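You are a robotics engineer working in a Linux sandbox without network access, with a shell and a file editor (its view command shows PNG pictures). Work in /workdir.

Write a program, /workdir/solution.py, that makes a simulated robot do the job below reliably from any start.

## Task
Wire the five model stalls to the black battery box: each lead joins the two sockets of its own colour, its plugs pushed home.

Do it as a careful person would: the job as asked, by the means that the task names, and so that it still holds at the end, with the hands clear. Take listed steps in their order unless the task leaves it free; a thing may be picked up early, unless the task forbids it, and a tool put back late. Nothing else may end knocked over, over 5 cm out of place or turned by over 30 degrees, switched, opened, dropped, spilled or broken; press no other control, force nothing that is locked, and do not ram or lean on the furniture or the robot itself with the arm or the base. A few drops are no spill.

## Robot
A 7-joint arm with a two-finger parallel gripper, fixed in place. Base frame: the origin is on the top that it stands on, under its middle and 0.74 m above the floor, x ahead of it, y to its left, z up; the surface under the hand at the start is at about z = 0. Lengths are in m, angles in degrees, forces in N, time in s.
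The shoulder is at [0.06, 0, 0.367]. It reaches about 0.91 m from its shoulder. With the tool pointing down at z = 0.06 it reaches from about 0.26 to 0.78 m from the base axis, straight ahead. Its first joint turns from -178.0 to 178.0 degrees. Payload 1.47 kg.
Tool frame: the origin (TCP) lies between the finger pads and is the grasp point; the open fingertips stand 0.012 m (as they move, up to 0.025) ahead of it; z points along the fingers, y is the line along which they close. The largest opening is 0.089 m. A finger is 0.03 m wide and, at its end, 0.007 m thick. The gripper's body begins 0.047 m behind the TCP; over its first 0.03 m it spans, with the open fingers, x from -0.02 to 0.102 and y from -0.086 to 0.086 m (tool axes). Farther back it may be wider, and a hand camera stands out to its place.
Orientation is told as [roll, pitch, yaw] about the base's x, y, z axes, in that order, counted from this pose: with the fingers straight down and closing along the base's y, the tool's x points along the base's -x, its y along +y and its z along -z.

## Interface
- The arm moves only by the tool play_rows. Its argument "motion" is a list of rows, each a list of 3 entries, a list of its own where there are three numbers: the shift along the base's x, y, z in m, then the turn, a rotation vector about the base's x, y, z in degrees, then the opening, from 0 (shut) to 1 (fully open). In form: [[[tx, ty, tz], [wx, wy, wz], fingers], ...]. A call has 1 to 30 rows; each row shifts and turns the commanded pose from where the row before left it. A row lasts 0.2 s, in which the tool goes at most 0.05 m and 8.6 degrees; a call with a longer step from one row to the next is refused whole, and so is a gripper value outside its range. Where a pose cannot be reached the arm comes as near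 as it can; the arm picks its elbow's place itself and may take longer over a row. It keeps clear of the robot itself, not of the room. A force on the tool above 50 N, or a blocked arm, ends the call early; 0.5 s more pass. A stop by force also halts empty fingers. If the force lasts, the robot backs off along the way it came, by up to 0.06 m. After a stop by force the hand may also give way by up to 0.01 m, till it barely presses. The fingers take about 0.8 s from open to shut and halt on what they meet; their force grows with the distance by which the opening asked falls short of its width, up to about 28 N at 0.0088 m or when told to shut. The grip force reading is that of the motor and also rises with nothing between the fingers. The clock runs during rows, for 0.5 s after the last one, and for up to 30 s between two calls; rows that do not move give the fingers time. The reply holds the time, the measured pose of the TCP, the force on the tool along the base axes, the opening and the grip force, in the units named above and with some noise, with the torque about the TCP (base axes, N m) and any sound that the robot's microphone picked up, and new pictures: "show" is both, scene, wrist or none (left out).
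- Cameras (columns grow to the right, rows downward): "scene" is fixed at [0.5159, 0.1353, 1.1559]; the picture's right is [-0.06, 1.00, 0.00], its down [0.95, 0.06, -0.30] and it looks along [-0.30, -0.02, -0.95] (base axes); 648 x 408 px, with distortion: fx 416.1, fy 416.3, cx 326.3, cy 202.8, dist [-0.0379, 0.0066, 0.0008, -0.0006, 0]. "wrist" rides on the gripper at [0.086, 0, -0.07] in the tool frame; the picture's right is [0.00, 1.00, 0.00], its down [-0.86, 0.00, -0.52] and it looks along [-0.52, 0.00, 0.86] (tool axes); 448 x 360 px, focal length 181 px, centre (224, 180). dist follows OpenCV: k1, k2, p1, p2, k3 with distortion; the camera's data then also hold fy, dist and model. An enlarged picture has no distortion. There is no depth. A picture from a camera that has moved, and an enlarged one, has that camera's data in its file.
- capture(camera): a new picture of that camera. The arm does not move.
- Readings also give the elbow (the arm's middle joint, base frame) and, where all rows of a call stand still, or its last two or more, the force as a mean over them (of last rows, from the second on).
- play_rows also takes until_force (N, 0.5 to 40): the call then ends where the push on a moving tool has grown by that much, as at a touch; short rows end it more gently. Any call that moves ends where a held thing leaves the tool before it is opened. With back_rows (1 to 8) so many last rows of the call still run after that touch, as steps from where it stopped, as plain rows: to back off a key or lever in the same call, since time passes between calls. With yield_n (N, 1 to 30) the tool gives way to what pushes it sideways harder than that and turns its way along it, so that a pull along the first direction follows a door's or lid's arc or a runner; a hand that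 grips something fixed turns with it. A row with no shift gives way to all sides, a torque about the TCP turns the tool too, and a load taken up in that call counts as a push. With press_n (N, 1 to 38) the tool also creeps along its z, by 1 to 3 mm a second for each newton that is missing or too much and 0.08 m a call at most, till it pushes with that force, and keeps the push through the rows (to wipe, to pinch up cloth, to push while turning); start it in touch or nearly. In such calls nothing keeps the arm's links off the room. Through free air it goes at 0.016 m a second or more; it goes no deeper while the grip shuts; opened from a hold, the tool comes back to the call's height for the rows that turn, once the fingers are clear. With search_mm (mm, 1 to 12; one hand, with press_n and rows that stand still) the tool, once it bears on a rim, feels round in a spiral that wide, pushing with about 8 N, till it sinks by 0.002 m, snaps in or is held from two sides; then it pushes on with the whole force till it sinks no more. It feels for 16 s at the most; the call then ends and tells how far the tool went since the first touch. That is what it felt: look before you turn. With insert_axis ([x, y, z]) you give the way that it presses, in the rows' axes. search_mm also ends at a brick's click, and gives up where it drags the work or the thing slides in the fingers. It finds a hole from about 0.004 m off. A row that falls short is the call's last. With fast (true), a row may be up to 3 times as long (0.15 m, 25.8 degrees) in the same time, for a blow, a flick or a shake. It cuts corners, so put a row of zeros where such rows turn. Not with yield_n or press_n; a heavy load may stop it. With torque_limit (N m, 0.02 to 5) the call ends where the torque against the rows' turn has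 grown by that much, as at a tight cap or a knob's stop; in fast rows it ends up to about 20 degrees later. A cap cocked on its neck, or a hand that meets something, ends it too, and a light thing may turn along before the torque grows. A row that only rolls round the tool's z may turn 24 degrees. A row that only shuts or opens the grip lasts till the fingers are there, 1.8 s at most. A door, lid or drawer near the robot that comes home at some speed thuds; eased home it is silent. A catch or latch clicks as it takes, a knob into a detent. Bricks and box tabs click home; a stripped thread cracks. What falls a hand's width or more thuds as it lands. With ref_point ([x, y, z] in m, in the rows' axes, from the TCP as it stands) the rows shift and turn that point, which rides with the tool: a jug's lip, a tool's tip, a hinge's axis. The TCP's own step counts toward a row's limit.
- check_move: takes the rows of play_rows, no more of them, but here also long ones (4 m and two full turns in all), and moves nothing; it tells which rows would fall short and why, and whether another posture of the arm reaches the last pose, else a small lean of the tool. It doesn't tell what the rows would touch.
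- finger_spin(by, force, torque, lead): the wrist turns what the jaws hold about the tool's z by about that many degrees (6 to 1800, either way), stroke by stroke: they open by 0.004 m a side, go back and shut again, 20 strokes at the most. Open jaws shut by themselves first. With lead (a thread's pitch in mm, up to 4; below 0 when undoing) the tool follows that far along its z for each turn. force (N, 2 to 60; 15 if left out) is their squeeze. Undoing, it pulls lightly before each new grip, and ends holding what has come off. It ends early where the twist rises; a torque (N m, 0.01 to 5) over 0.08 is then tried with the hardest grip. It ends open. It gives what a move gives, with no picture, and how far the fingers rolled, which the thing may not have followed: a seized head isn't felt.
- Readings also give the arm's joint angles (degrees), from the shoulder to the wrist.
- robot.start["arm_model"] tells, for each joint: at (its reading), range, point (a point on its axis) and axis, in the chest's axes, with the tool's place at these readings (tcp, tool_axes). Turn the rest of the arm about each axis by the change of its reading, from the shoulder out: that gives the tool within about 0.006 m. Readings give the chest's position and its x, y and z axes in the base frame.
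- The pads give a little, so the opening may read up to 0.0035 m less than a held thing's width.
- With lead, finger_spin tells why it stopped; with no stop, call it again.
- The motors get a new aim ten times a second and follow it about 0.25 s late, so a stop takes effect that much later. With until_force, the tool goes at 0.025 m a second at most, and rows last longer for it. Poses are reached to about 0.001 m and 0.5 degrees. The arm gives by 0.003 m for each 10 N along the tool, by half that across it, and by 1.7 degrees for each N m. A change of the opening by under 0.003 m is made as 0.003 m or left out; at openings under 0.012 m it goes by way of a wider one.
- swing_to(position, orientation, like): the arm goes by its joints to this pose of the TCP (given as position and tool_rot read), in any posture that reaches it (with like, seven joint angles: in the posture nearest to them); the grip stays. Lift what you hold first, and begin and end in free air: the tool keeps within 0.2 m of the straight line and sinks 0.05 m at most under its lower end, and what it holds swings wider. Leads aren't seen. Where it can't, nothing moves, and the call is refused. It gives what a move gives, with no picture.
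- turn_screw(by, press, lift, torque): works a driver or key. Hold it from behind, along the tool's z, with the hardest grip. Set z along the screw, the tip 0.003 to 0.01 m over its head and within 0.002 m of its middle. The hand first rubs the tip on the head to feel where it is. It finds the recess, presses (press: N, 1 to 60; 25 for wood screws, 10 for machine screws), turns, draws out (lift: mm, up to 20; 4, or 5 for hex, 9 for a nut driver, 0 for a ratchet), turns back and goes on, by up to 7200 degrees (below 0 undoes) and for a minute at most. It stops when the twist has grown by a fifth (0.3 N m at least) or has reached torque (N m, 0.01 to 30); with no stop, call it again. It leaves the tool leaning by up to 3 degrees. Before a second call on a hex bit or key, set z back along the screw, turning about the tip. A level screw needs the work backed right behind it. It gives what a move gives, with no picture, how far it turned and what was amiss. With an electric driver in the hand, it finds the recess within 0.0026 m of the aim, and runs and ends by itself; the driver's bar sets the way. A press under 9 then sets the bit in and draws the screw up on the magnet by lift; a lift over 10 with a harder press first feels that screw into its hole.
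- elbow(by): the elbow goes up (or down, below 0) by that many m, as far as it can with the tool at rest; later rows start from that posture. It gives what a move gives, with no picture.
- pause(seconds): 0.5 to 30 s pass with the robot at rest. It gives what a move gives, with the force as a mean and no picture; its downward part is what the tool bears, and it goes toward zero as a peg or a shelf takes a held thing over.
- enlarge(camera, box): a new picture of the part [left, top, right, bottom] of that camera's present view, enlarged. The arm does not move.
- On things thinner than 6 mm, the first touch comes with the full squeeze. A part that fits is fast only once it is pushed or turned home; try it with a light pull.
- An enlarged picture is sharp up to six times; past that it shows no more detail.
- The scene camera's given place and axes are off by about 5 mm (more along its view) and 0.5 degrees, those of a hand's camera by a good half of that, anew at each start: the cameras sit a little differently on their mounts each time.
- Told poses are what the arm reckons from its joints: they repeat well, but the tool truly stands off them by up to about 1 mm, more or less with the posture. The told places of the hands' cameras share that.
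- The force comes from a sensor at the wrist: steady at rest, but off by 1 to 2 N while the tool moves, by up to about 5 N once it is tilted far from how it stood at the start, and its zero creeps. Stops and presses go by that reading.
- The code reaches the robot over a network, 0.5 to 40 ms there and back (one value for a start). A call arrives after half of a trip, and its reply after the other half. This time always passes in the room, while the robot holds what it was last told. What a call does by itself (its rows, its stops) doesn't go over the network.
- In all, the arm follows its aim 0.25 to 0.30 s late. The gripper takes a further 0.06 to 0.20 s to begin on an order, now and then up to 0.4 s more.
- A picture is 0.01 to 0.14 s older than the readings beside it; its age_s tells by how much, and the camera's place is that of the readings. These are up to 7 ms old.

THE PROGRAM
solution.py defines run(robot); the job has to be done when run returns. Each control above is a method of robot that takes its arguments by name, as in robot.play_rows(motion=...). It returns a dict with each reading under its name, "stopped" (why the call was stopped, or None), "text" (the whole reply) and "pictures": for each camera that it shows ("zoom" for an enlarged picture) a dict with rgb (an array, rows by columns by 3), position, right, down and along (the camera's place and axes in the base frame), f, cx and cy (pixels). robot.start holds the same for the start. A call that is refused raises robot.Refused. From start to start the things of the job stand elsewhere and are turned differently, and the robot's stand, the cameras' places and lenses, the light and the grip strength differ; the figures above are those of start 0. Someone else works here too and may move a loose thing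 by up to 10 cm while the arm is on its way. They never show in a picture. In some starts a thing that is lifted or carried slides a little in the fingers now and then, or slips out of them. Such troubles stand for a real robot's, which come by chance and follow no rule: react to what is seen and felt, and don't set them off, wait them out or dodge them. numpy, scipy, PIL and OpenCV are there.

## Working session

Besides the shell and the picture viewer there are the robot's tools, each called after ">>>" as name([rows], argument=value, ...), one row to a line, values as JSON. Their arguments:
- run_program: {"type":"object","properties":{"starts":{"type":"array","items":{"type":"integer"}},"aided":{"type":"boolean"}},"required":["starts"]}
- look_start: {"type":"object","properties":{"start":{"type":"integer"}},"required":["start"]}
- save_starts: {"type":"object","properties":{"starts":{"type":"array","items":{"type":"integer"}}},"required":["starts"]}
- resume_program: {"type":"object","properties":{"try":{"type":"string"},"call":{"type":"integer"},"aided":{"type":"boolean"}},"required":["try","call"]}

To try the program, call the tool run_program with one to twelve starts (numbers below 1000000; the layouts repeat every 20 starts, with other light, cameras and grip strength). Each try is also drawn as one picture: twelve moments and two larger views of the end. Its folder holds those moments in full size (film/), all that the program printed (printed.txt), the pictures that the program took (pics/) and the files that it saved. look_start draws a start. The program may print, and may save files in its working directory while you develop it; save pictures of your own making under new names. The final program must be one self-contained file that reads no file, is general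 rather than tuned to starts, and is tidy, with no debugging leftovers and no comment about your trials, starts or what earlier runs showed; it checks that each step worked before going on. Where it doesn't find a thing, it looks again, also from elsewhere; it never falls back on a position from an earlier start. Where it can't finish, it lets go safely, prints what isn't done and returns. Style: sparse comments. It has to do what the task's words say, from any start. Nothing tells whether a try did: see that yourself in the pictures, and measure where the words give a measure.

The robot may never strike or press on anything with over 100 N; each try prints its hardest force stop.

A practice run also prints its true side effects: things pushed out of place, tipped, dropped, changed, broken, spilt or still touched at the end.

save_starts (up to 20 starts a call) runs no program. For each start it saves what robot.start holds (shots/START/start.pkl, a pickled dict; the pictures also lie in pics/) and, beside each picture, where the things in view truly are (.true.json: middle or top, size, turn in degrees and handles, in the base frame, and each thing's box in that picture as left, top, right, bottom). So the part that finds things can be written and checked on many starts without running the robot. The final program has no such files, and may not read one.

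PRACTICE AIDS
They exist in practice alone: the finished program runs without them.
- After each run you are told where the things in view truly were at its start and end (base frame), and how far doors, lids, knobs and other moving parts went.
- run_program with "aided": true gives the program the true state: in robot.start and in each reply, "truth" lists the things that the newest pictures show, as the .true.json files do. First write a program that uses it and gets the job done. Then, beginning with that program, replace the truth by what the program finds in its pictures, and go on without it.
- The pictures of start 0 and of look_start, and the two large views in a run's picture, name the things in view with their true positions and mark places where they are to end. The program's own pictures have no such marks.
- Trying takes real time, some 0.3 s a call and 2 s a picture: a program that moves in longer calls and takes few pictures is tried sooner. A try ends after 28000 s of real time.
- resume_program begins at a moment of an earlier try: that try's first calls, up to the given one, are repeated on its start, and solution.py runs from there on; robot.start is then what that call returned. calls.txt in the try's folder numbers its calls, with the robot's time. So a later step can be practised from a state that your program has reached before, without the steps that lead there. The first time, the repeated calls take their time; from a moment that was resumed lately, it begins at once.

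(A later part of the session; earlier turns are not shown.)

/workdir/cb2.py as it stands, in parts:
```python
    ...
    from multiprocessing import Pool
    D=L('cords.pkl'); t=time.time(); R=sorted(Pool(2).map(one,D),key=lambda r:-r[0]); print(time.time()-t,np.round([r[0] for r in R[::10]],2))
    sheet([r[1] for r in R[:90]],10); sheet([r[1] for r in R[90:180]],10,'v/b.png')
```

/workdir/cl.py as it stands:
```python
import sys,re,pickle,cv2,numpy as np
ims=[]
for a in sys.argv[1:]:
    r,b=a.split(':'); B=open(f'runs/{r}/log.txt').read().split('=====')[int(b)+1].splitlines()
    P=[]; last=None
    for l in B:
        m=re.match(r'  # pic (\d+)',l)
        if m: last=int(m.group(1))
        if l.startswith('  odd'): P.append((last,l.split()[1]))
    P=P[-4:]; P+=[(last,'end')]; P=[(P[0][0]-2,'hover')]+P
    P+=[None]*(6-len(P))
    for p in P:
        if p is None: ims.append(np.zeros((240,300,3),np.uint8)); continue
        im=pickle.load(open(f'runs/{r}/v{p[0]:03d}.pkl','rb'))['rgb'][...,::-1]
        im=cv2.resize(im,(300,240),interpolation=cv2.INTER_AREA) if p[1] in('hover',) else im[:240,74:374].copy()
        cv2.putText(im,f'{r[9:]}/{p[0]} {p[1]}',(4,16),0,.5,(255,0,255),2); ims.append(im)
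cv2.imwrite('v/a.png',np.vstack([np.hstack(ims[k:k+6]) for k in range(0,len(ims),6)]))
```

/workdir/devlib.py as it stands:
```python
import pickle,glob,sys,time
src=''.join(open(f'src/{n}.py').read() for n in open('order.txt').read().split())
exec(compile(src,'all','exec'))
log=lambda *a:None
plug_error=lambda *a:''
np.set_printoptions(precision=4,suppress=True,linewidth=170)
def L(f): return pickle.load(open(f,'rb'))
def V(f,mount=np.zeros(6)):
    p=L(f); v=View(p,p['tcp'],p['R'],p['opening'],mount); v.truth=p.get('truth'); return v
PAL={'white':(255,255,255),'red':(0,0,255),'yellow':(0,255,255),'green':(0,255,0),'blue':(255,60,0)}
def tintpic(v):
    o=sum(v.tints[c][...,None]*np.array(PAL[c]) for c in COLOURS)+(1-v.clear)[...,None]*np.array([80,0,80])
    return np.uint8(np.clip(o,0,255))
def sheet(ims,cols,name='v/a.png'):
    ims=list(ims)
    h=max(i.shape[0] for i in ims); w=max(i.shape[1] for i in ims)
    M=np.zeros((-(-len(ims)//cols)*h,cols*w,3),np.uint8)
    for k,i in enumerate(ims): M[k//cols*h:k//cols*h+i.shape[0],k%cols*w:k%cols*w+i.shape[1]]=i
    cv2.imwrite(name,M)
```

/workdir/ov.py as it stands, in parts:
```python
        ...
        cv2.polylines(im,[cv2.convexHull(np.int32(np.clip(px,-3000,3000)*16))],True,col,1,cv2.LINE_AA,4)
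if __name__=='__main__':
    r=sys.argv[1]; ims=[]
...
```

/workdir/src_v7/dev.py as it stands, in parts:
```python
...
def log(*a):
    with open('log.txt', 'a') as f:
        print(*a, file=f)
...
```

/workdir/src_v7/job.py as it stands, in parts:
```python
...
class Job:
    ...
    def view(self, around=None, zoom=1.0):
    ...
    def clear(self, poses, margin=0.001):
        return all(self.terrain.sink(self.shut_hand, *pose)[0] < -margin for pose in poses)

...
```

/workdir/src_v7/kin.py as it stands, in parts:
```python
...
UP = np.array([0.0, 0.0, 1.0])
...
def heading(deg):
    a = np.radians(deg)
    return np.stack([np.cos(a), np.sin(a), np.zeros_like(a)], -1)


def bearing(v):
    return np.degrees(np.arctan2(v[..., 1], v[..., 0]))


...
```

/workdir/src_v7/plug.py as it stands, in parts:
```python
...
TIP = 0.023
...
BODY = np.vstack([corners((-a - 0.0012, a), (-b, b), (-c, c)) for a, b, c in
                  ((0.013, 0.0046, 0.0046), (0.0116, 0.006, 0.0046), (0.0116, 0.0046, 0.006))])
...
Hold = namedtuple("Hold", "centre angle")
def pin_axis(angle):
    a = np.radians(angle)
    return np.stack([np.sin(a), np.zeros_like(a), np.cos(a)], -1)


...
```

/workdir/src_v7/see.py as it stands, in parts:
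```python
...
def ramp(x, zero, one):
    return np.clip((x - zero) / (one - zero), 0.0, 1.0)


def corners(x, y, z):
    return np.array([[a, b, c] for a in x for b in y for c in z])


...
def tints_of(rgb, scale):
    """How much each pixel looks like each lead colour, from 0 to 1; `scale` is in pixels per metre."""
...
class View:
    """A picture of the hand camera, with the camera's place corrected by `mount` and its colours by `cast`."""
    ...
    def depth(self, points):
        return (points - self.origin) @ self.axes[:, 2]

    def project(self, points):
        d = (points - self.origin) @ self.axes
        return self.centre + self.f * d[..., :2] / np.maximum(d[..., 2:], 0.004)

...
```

```bash
cd /workdir && cat > sw.py <<'E'
import sys,re,glob
for r in sorted(glob.glob(f'runs/{sys.argv[1]}_*')):
    for b,B in enumerate(open(r+'/log.txt').read().split('=====')[1:]):
        L=B.splitlines(); o=[]
        for l in L:
            w=l.split()
            if l.startswith('  odd'): o.append('o'+w[1])
            if l.startswith('NOTE sweep'): o.append(f'S{int(w[2])%360}/{w[3]}/{w[4]}')
            if l.startswith('press'):
                P=re.findall(r'(-?\d+)@(-?[\d.]+)',l); o.append(f'p{P[0][1]}>{P[-1][1]}@{max(int(a) for a,_ in P)}'+'s'*('snap' in l))
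        if sum(x[0]=='S' for x in o)>=int(sys.argv[2]): print(r[5:]+':'+str(b),L[0].split(']')[0].strip(),*o)
E
python3 sw.py 035 1
```

```text
035_start22:2 yellow [1, 8 o1.08 S248/30/-1.4 o0.98 p-3.3>-10.8@21s
035_start22:4 red [2, 9 o1.59 S30/30/-0.9 o2.25 S38/30/-1.2 o2.11 S215/21/-1.3 o0.41 p-1.8>-6.7@13 p-6.7>-11.2@15s
035_start22:6 green [4, 7 o4.89 S162/18/-1.4 o0.34 p-1.8>-2.0@13 p-2.1>-10.9@13s
035_start22:8 blue [0, 6 o2.52 S257/30/-0.7 o0.4 p-1.0>-10.2@16s
035_start22:9 blue [6 o1.51 S169/30/-0.3 o0.91 p-1.3>-5.7@13 p-7.5>-12.7@14s
035_start23:1 yellow [8 o1.29 S52/21/0.8 o1.39 S50/21/0.6 o1.38 S240/30/0.6 o1.48 p-1.7>-9.2@16s
035_start23:7 green [7 o1.59 S154/30/-0.2 o0.35 p-1.8>-6.5@14 p-8.3>-10.4@16s
035_start23:9 blue [6 o1.01 S25/12/0.1 o0.99 p-0.6>-5.9@15 p-5.9>-9.8@16s
035_start25:3 yellow [8 o1.62 S43/18/0.6 o1.69 S53/21/0.4 o1.67 S232/30/0.1 o1.72 p-1.8>-9.2@15s
035_start25:6 green [4, 7 o4.93 S116/30/-0.5 o4.29 S287/15/-0.5 o4.16 S109/30/-0.7 o3.76 p-0.1>-5.6@15 p-5.6>-10.1@21s
035_start25:9 blue [6 o1.56 S349/12/0.7 o1.5 S27/12/0.1 o1.73 S211/30/0.2 o1.47 p-1.9>-9.5@17s
035_start26:1 yellow [8 o1.36 S50/21/1.1 o1.31 S50/21/1.5 o1.21 S228/30/1.2 o1.49 p0.9>-3.0@13 p-6.3>-12.0@27s
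035_start26:2 white [3, 5 o4.72 S17/30/0.5 o1.6 S14/30/0.7 o1.57 S198/30/0.8 o0.06 p-0.1>-4.3@14 p-4.3>-8.5@21s
035_start26:5 red [9 o1.1 S67/30/1.2 o1.07 S61/24/0.8 o1.16 S230/30/-0.1 o1.09 p-0.4>-4.5@15 p-7.9>-13.1@18s
035_start26:6 green [4, 7 o1.5 S5/30/0.2 o0.24 p-0.7>-4.5@13 p-4.5>-9.0@20s
035_start26:7 green [7 o1.32 S312/18/-0.3 o0.36 p-2.0>-9.1@13s
035_start26:8 blue [0, 6 o1.28 S89/9/0.0 o2.01 S320/30/-0.1 o2.02 S142/12/0.3 o1.89 p-0.1>-4.5@13 p-4.5>-9.2@15s
035_start26:9 blue [6 o5.1 S124/30/0.5 o4.68 S54/21/0.5 o3.41 S196/30/0.0 o2.87 p-0.6>-4.7@14 p-8.7>-14.1@19s
035_start28:3 yellow [8 o1.49 S65/27/-0.4 o1.43 S55/21/-0.3 o1.44 S230/30/0.2 o1.43 p-0.3>-8.5@16s
035_start28:4 red [2, 9 o1.14 S20/30/-0.8 o0.83 p-2.1>-10.1@14s
035_start28:5 red [9 o1.16 S67/24/-0.4 o1.13 S53/15/-0.6 o1.12 S240/30/-0.2 o1.1 p-1.6>-5.4@13 p-5.4>-10.2@19s
035_start28:6 green [4, 7 o1.18 S302/30/-0.7 o0.26 p-2.9>-10.2@13s
035_start28:9 blue [6 o1.27 S53/21/-0.2 o1.25 S41/15/0.1 o1.24 S218/30/0.0 o1.42 p-1.3>-10.3@17s
035_start29:7 green [7 o1.58 S130/30/-0.1 o1.43 S307/21/-0.6 o0.45 p-2.0>-9.9@17s
035_start29:9 blue [6 o2.02 S9/12/0.4 o2.79 S8/12/0.5 o2.59 S197/30/0.3 o1.21 p-1.8>-9.3@16s
035_start30:4 red [2, 9 o1.65 S50/30/-0.9 o0.76 p-2.5>-10.7@16s
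035_start30:9 blue [6 o2.11 S167/30/-2.5 o2.0 S179/30/-2.6 o2.63 S314/18/-2.9 o3.25 p-3.5>-7.5@13 p-7.5>-12.3@16s
035_start32:6 green [4, 7 o5.1 S36/30/-0.8 o0.34 p-3.7>-10.4@13s
035_start32:7 green [7 o4.8 S309/21/0.4 o2.6 S315/18/0.2 o2.34 S132/30/0.5 o6.05 p-1.0>-5.3@13 p-7.2>-14.6@18s
035_start32:8 blue [0, 6 o3.25 S266/30/-0.9 o0.74 p-1.0>-1.0@12 p-0.9>-6.3@14 p-6.3>-10.3@16s
035_start32:9 blue [6 o1.33 S211/30/0.6 o1.07 S45/18/0.3 o1.11 S228/30/-0.1 o1.14 p-2.2>-9.5@13s
035_start37:2 yellow [1, 8 o1.42 S315/30/-0.4 o0.78 p-2.0>-9.9@14s
035_start37:6 green [4, 7 o3.32 S26/30/-0.3 o2.56 S28/30/-0.1 o2.44 S203/12/1.8 o1.98 p-1.9>-9.3@14s
035_start37:7 green [7 o5.54 S270/30/0.0 o5.63 S270/30/0.1 o4.97 S90/18/0.5 o5.93 p-1.6>-9.3@14s
035_start38:3 yellow [8 o1.36 S55/21/0.1 o1.56 S42/15/0.1 o1.6 S230/30/0.0 o1.53 p-1.6>-9.8@17s
035_start38:5 red [9 o1.18 S73/30/-0.5 o1.16 S45/12/-0.8 o1.37 S235/30/-1.1 o1.21 p-1.5>-5.6@13 p-7.5>-12.7@23s
035_start38:9 blue [6 o1.39 S21/12/-0.7 o2.8 S10/12/0.2 o2.23 S181/30/-0.2 o1.18 p-1.8>-9.7@16s
035_start39:3 yellow [8 o1.78 S58/24/0.4 o1.83 S52/21/0.3 o1.77 S235/30/0.5 o1.76 p-0.4>-4.1@14 p-7.5>-13.0@19s
035_start39:5 red [9 o1.41 S65/27/0.7 o1.48 S55/18/0.7 o1.51 S230/30/0.5 o1.44 p0.7>0.6@10 p-0.9>-4.0@13 p-7.1>-13.0@20s
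035_start39:9 blue [6 o4.65 S61/27/0.2 o2.53 S65/30/-0.1 o3.05 S240/30/0.1 o5.63 p-0.4>-4.5@14 p-7.8>-11.4@26 p-7.9>-11.5@32 p-8.0>-9.9@22s
035_start40:3 yellow [8 o1.19 S51/21/1.0 o1.34 S32/15/0.7 o1.32 S218/30/0.8 o1.43 p-0.1>-3.9@13 p-3.9>-8.6@20s
035_start40:7 green [7 o4.91 S238/30/0.3 o3.68 S265/30/0.2 o1.66 S102/27/0.1 o2.48 p-1.9>-9.1@16s
```

```bash
cd /workdir && python3 cl.py 035_start39:9 035_start37:6 035_start26:9 035_start32:7 035_start37:7 035_start25:6
```

```text
(no output)
```

View /workdir/v/a.png

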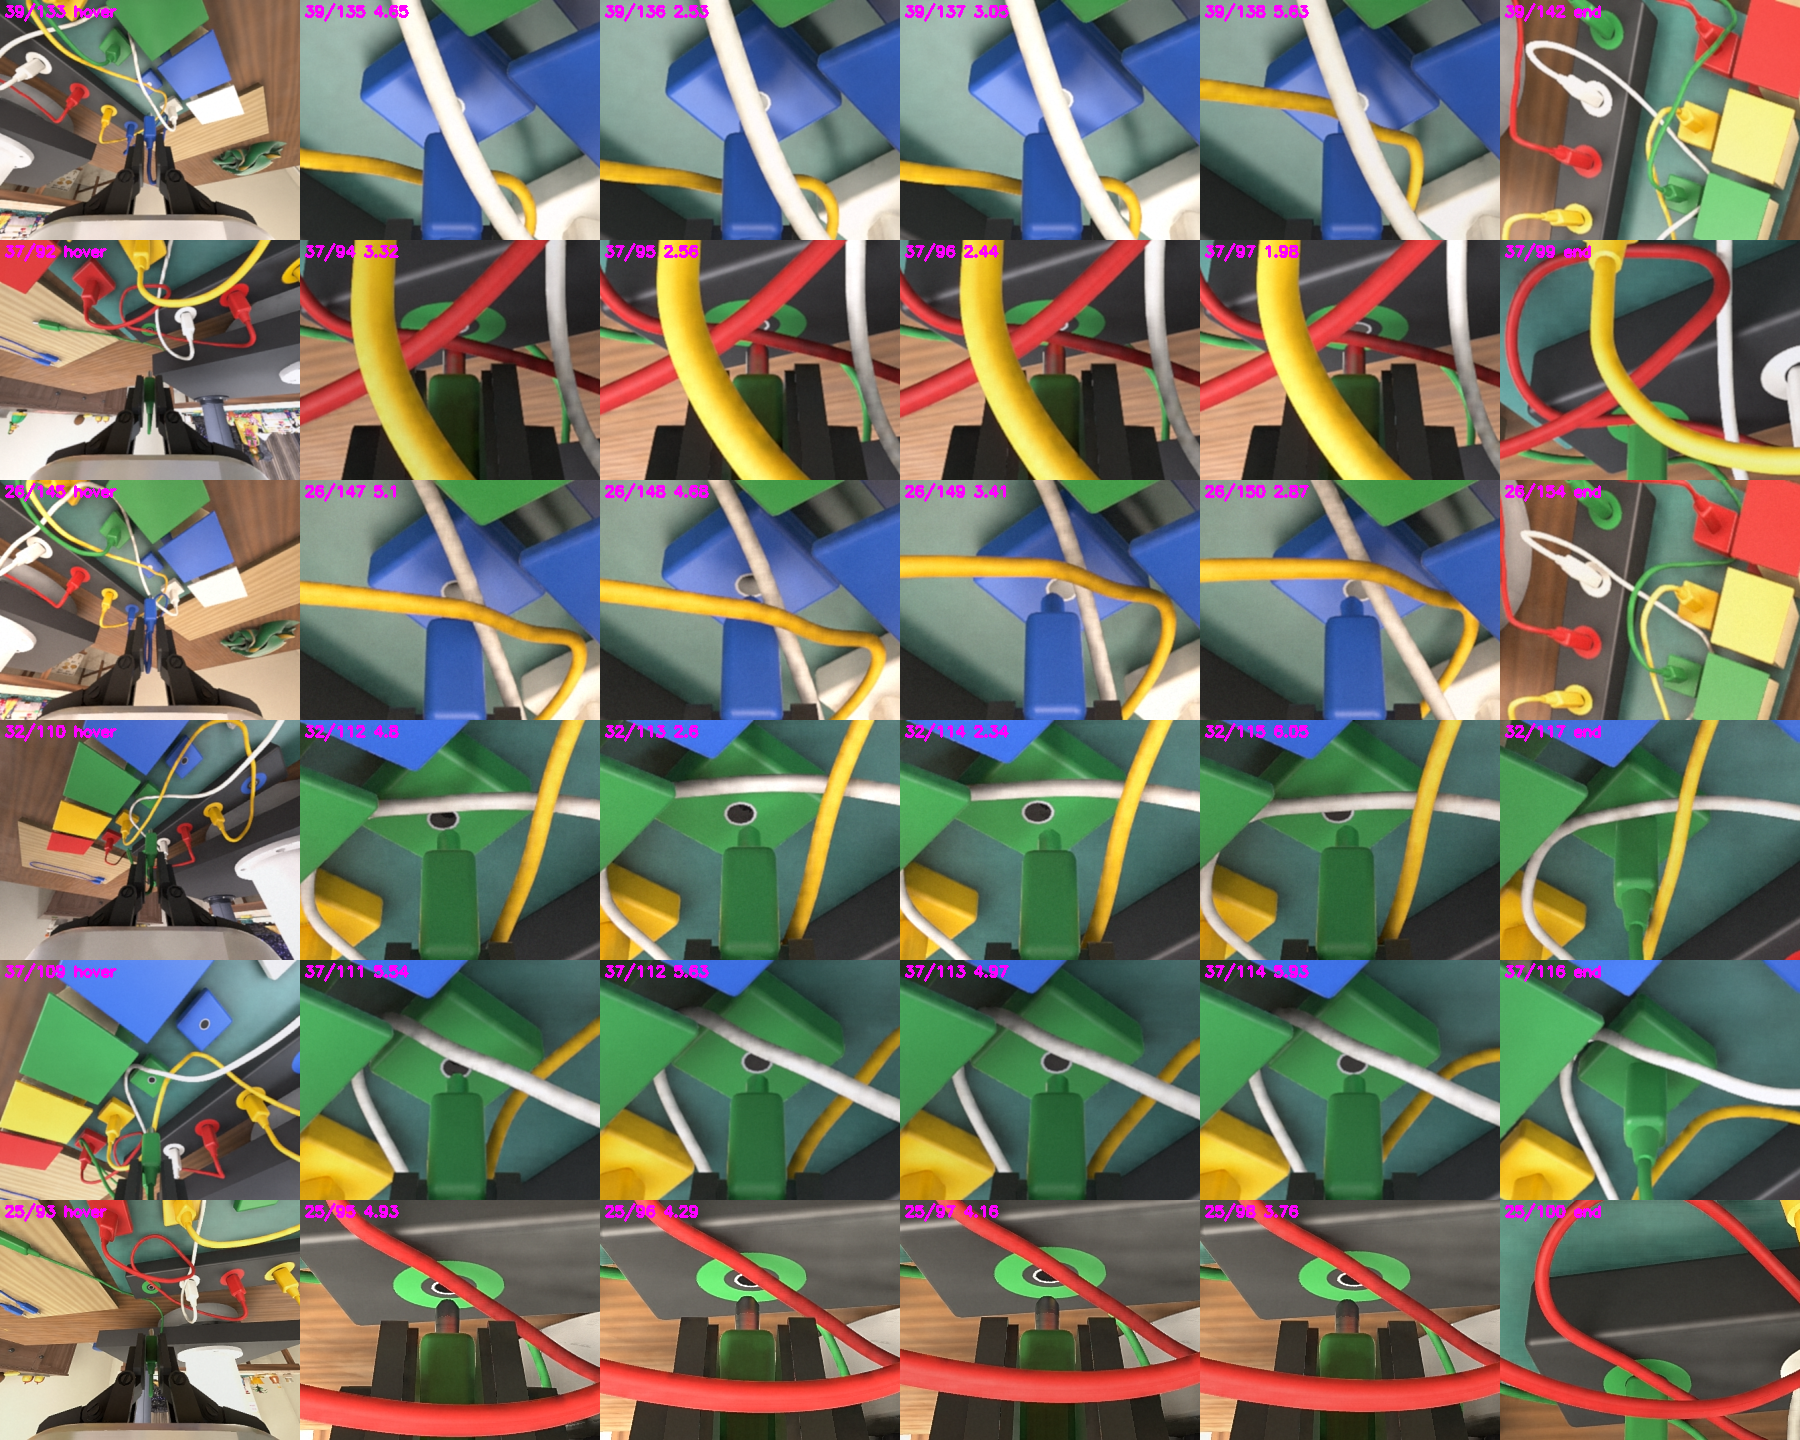

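```bash
cd /workdir && cat > cb3.py <<'E'
exec(open('ov.py').read().split("\nif __"+"name__")[0])
def cord_fit(view, hole, hold, colours):
    free = view.clear.copy()
    pin = corners((0.013, TIP), (-0.0025, 0.0025), (-0.0025, 0.0025))
    frame = np.array([pin_axis(hold.angle), [0, 1, 0], pin_axis(hold.angle + 90)])
    for part in (BODY, pin):
        outline = view.project(view.tcp + (hold.centre + part @ frame) @ view.tool.T)
        cv2.fillConvexPoly(free, cv2.convexHull(np.int32(outline)), 0.0)
    toward, offset, level, bend = (a.reshape(-1, 1, 1) for a in np.meshgrid(
        np.arange(0.0, 360.0, 6.0), np.arange(0, 0.0101, 0.0004), (0.0017,), (-36, -24, -12, 0, 12, 24, 36)))
    along = np.linspace(-0.014, 0.014, 21)[:, None]
    points = hole + level * UP + (offset + bend * along ** 2) * heading(toward[..., 0]) + along * heading(toward[..., 0] + 90)
    pixels = view.project(points)
    across = view.f * heading(bearing(np.gradient(pixels, axis=1)) + 90)[..., :2] / view.depth(points)[..., None]
    lines = np.float32([pixels + d * across for d in (-0.0023, -0.001, 0.001, 0.0023)])
    read = lambda image: np.array([cv2.remap(image, l[..., 0], l[..., 1], cv2.INTER_LINEAR) for l in lines])
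    seen = read(free).min(0); best=(-1,)
    for c in colours:
        t = read(view.tints[c])
        scores = (seen * np.clip(t[1:3].min(0) - t[::3].max(0), 0, 1)).sum(1) / (seen.sum(1) + 2)
        k = scores.argmax()
        if scores[k]>best[0]: best=(scores[k], toward.flat[k], offset.flat[k], c, pixels[k])
    return best
def one(d):
    v=View.__new__(View); v.__dict__=dict(d['v']); v.tints={c:t*v.clear for c,t in tints_of(v.rgb,v.f/max(v.origin[2],.14)).items()}
    r,b,_=d['name'].split('/'); B=open(glob.glob(f'runs/0[23][45]_start{r}/log.txt')[0] if int(r)>20 else f'runs/024_start{r}/log.txt').read().split('=====')[1:int(b)+2]
    cols={x.split()[0] for x in B}-{B[-1].split()[0]}
    im=v.rgb[...,::-1].copy(); c=np.int32(v.project(d['hole'])); s,o,col=0,0,''
    if cols:
        s,a,o,col,px=cord_fit(v,d['hole'],Hold(*d['hold']),cols)
        for p in px: cv2.circle(im,tuple(np.int32(p)),1,(255,0,255),-1)
    im=np.pad(im,((200,200),(200,200),(0,0)))[c[1]+130:c[1]+280,c[0]+110:c[0]+290].copy()
    cv2.putText(im,f"{s:.2f} d{o*1000:.0f} {col[:1]} o{d['odd']:.1f}",(2,12),0,.45,(255,0,255),1); cv2.putText(im,d['name'],(2,146),0,.45,(255,0,255),1)
    return s,im,d['odd']
if __name__=='__main__':
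    from multiprocessing import Pool
    D=L('cords.pkl'); t=time.time(); R=sorted(Pool(2).map(one,D),key=lambda r:-r[0]); print(time.time()-t,np.round([r[0] for r in R[::10]],2))
    sheet([r[1] for r in R[:70]],10); sheet([r[1] for r in R[70:] if r[2]>1.5][:70],10,'v/b.png')
E
time python3 cb3.py
```

```text
11.717600345611572 [0.88 0.66 0.41 0.22 0.17 0.15 0.14 0.12 0.11 0.11 0.1  0.09 0.09 0.09 0.08 0.08 0.08 0.08 0.08 0.07 0.07 0.07 0.06 0.06 0.05 0.04 0.01 0.   0.   0.   0.   0.  ]
real	0m13.176s
user	0m20.530s
sys	0m3.446s
```

View /workdir/v/a.png

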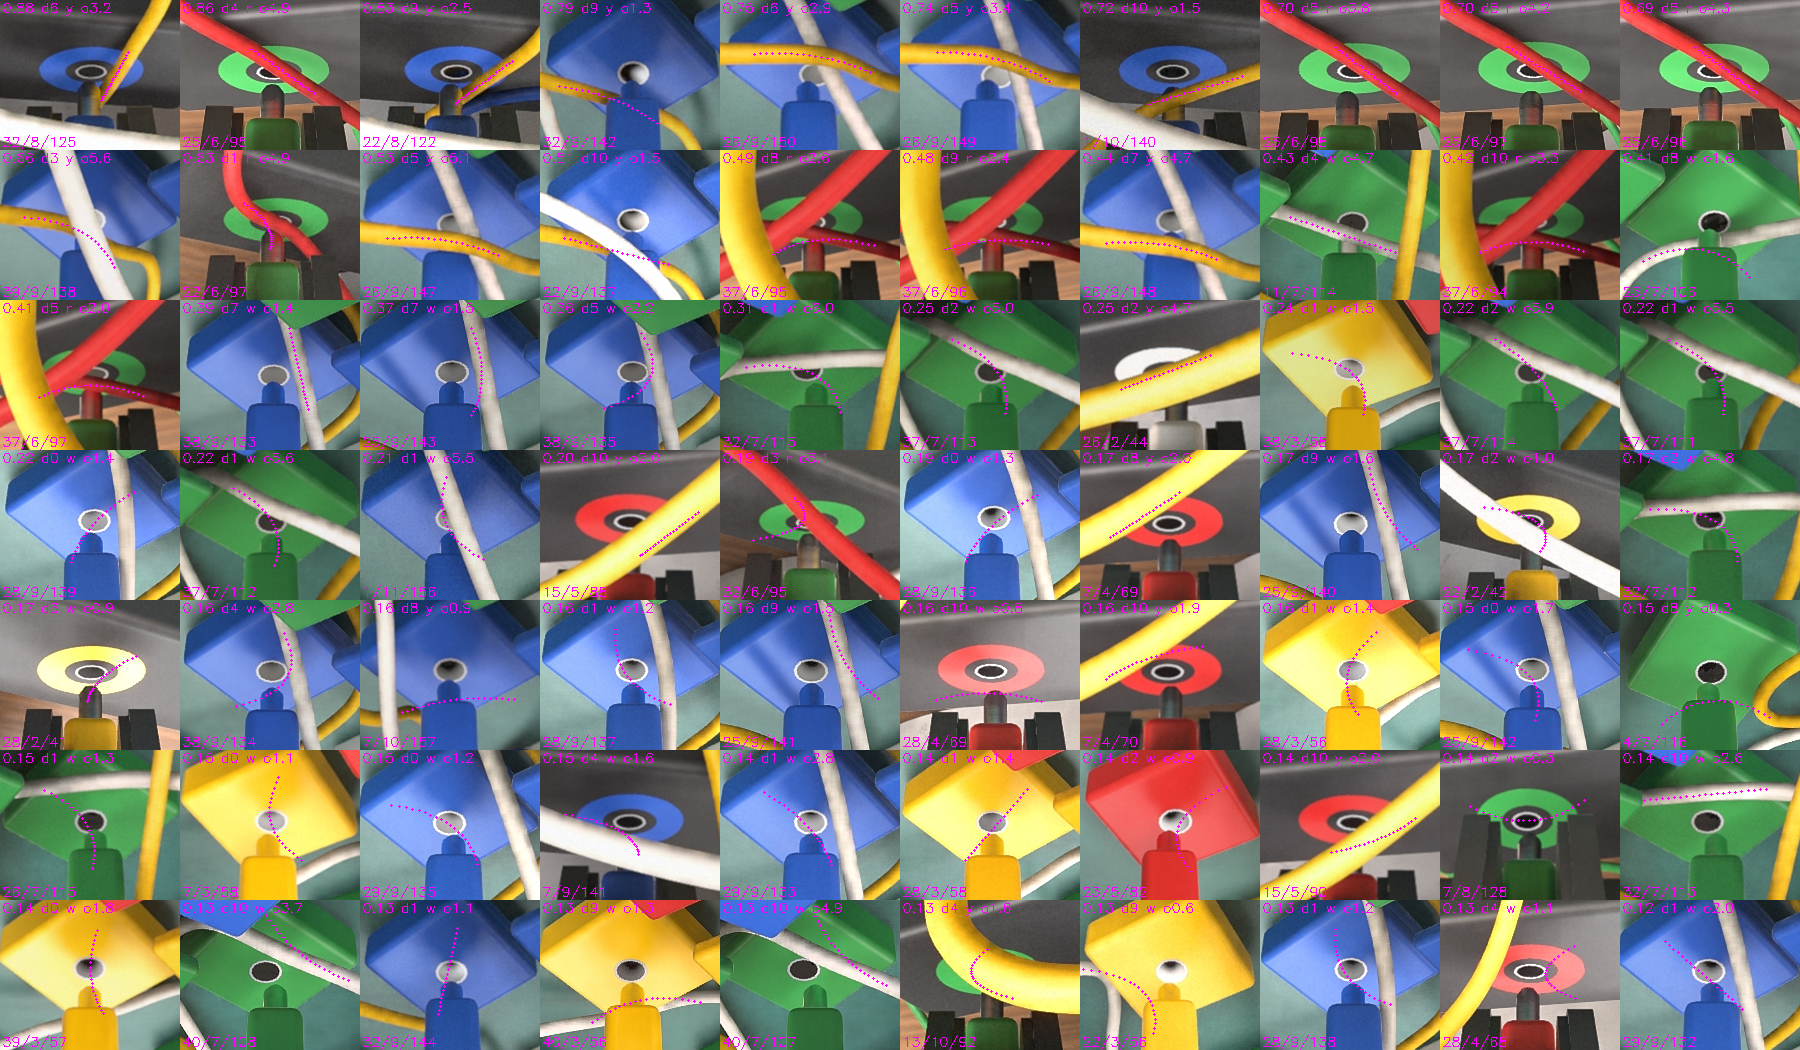

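View /workdir/v/b.png

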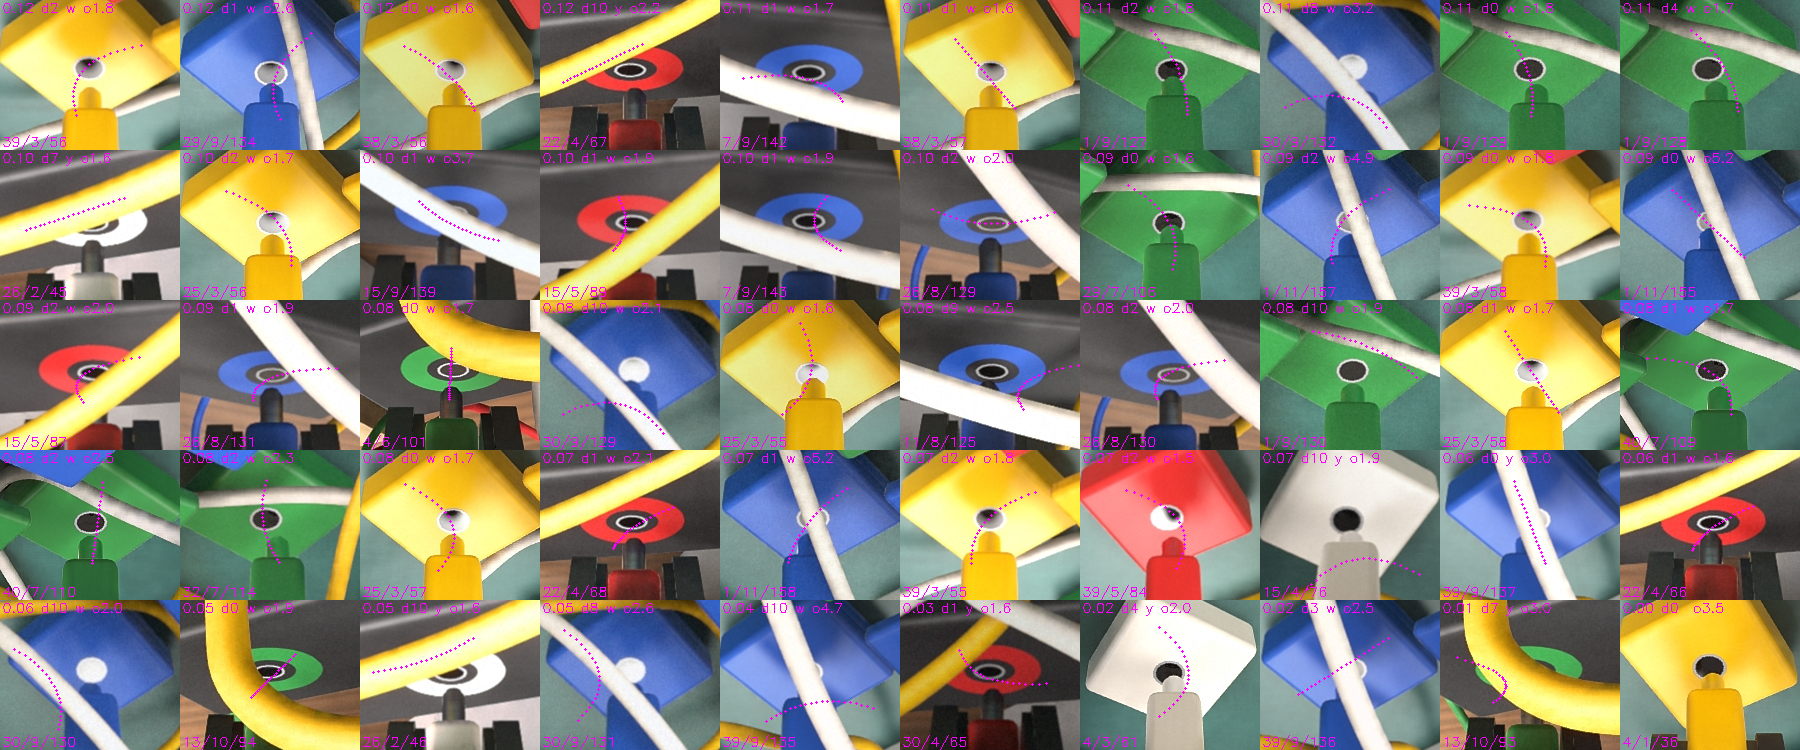

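```bash
cd /workdir && sed -i 's|np.arange(0, 0.0101, 0.0004), (0.0017,), (-36, -24, -12, 0, 12, 24, 36)|np.arange(0, 0.0073, 0.0004), (0.0017, 0.006, 0.0105), (-24, -12, 0, 12, 24)|; s|(-0.0023, -0.001, 0.001, 0.0023)|(-0.0024, -0.0011, 0.0011, 0.0024)|; s|np.arange(0.0, 360.0, 6.0)|np.arange(0.0, 360.0, 5.0)|; s|offset.flat\[k\], c, pixels|offset.flat[k], c[0]+str(round(1000*level.flat[k])), pixels|; s|{col\[:1\]}|{col}|' cb3.py && time python3 cb3.py
```

```text
21.29768180847168 [0.88 0.79 0.6  0.46 0.39 0.32 0.28 0.26 0.24 0.23 0.22 0.2  0.19 0.18 0.17 0.17 0.16 0.15 0.15 0.14 0.14 0.13 0.12 0.1  0.09 0.06 0.01 0.   0.   0.   0.   0.  ]
real	0m22.527s
user	0m38.155s
sys	0m3.829s
```

View /workdir/v/a.png

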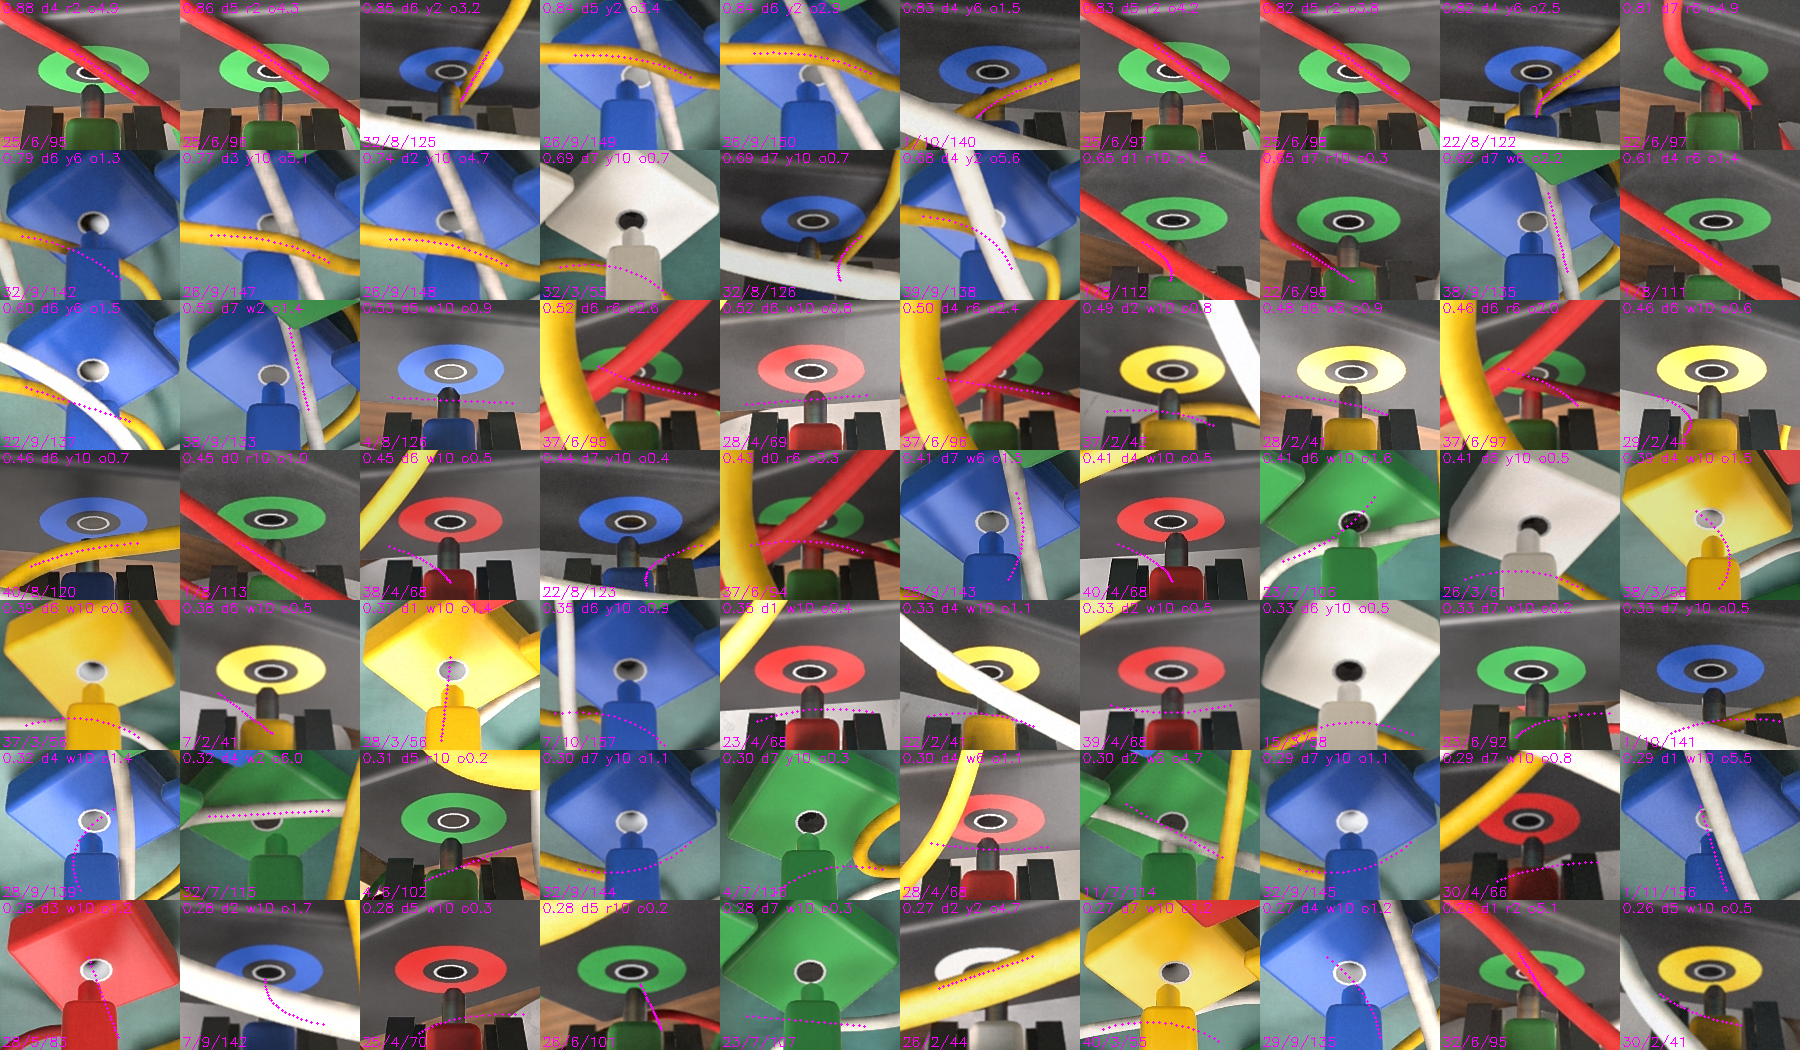

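```bash
cd /workdir && sed -i 's|(0.0017, 0.006, 0.0105)|(0.0017, 0.005)|; s|(-0.0024, -0.0011, 0.0011, 0.0024)|(-0.0024, -0.0008, 0.0008, 0.0024)|; s|R\[:70\]\],10)|R[:50]],10)|' cb3.py && time python3 cb3.py
```

```text
12.88986587524414 [0.88 0.8  0.45 0.29 0.23 0.2  0.18 0.17 0.16 0.15 0.15 0.14 0.13 0.13 0.12 0.12 0.11 0.11 0.11 0.1  0.1  0.1  0.09 0.08 0.06 0.04 0.   0.   0.   0.   0.   0.  ]
real	0m13.823s
user	0m23.509s
sys	0m2.886s
```

View /workdir/v/a.png

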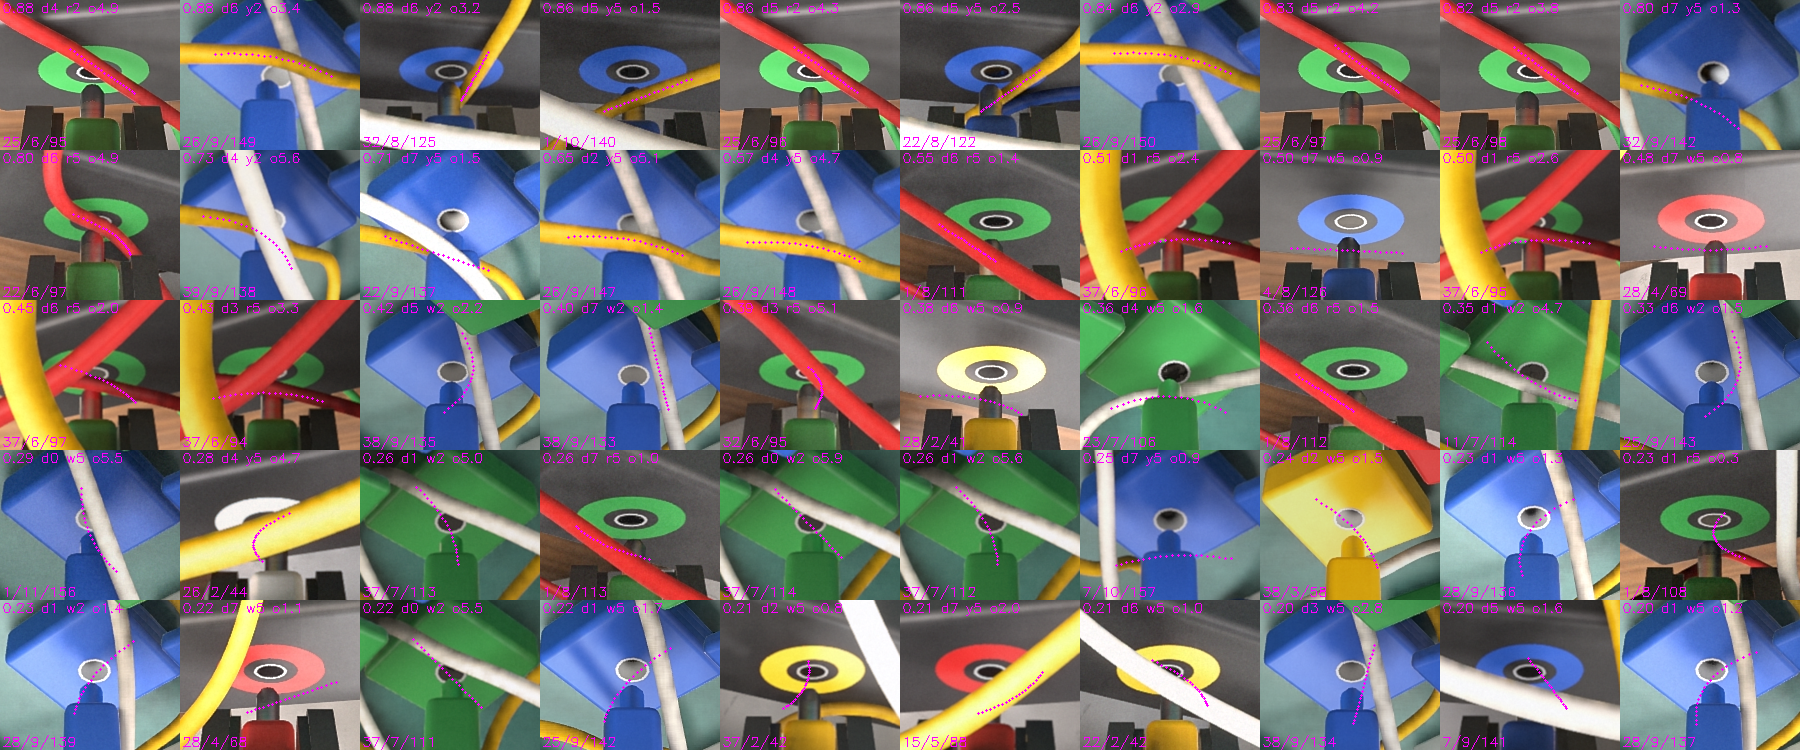

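```bash
cd /workdir && python3 - <<'E'
s=open('cb3.py').read()
s=s.replace("    seen = read(free).min(0); best=(-1,)\n","    seen = read(free).min(0); best=(-1,)\n    rgb = read(np.float32(view.rgb)); stands = ramp(np.linalg.norm(rgb[1:3] - rgb[::3], axis=-1).min(0), 25, 55)\n")
s=s.replace("(seen * np.clip(","(seen * stands * np.clip(").replace("tints_of(v.rgb,v.f/max(v.origin[2],.14))","tints_of(v.rgb,0)")
open('cb3.py','w').write(s)
E
time python3 cb3.py
```

```text
16.70477795600891 [0.89 0.83 0.75 0.62 0.46 0.39 0.3  0.26 0.23 0.21 0.2  0.19 0.18 0.17 0.16 0.16 0.15 0.14 0.14 0.14 0.13 0.12 0.12 0.11 0.11 0.05 0.   0.   0.   0.   0.   0.  ]
real	0m17.733s
user	0m30.055s
sys	0m3.339s
```

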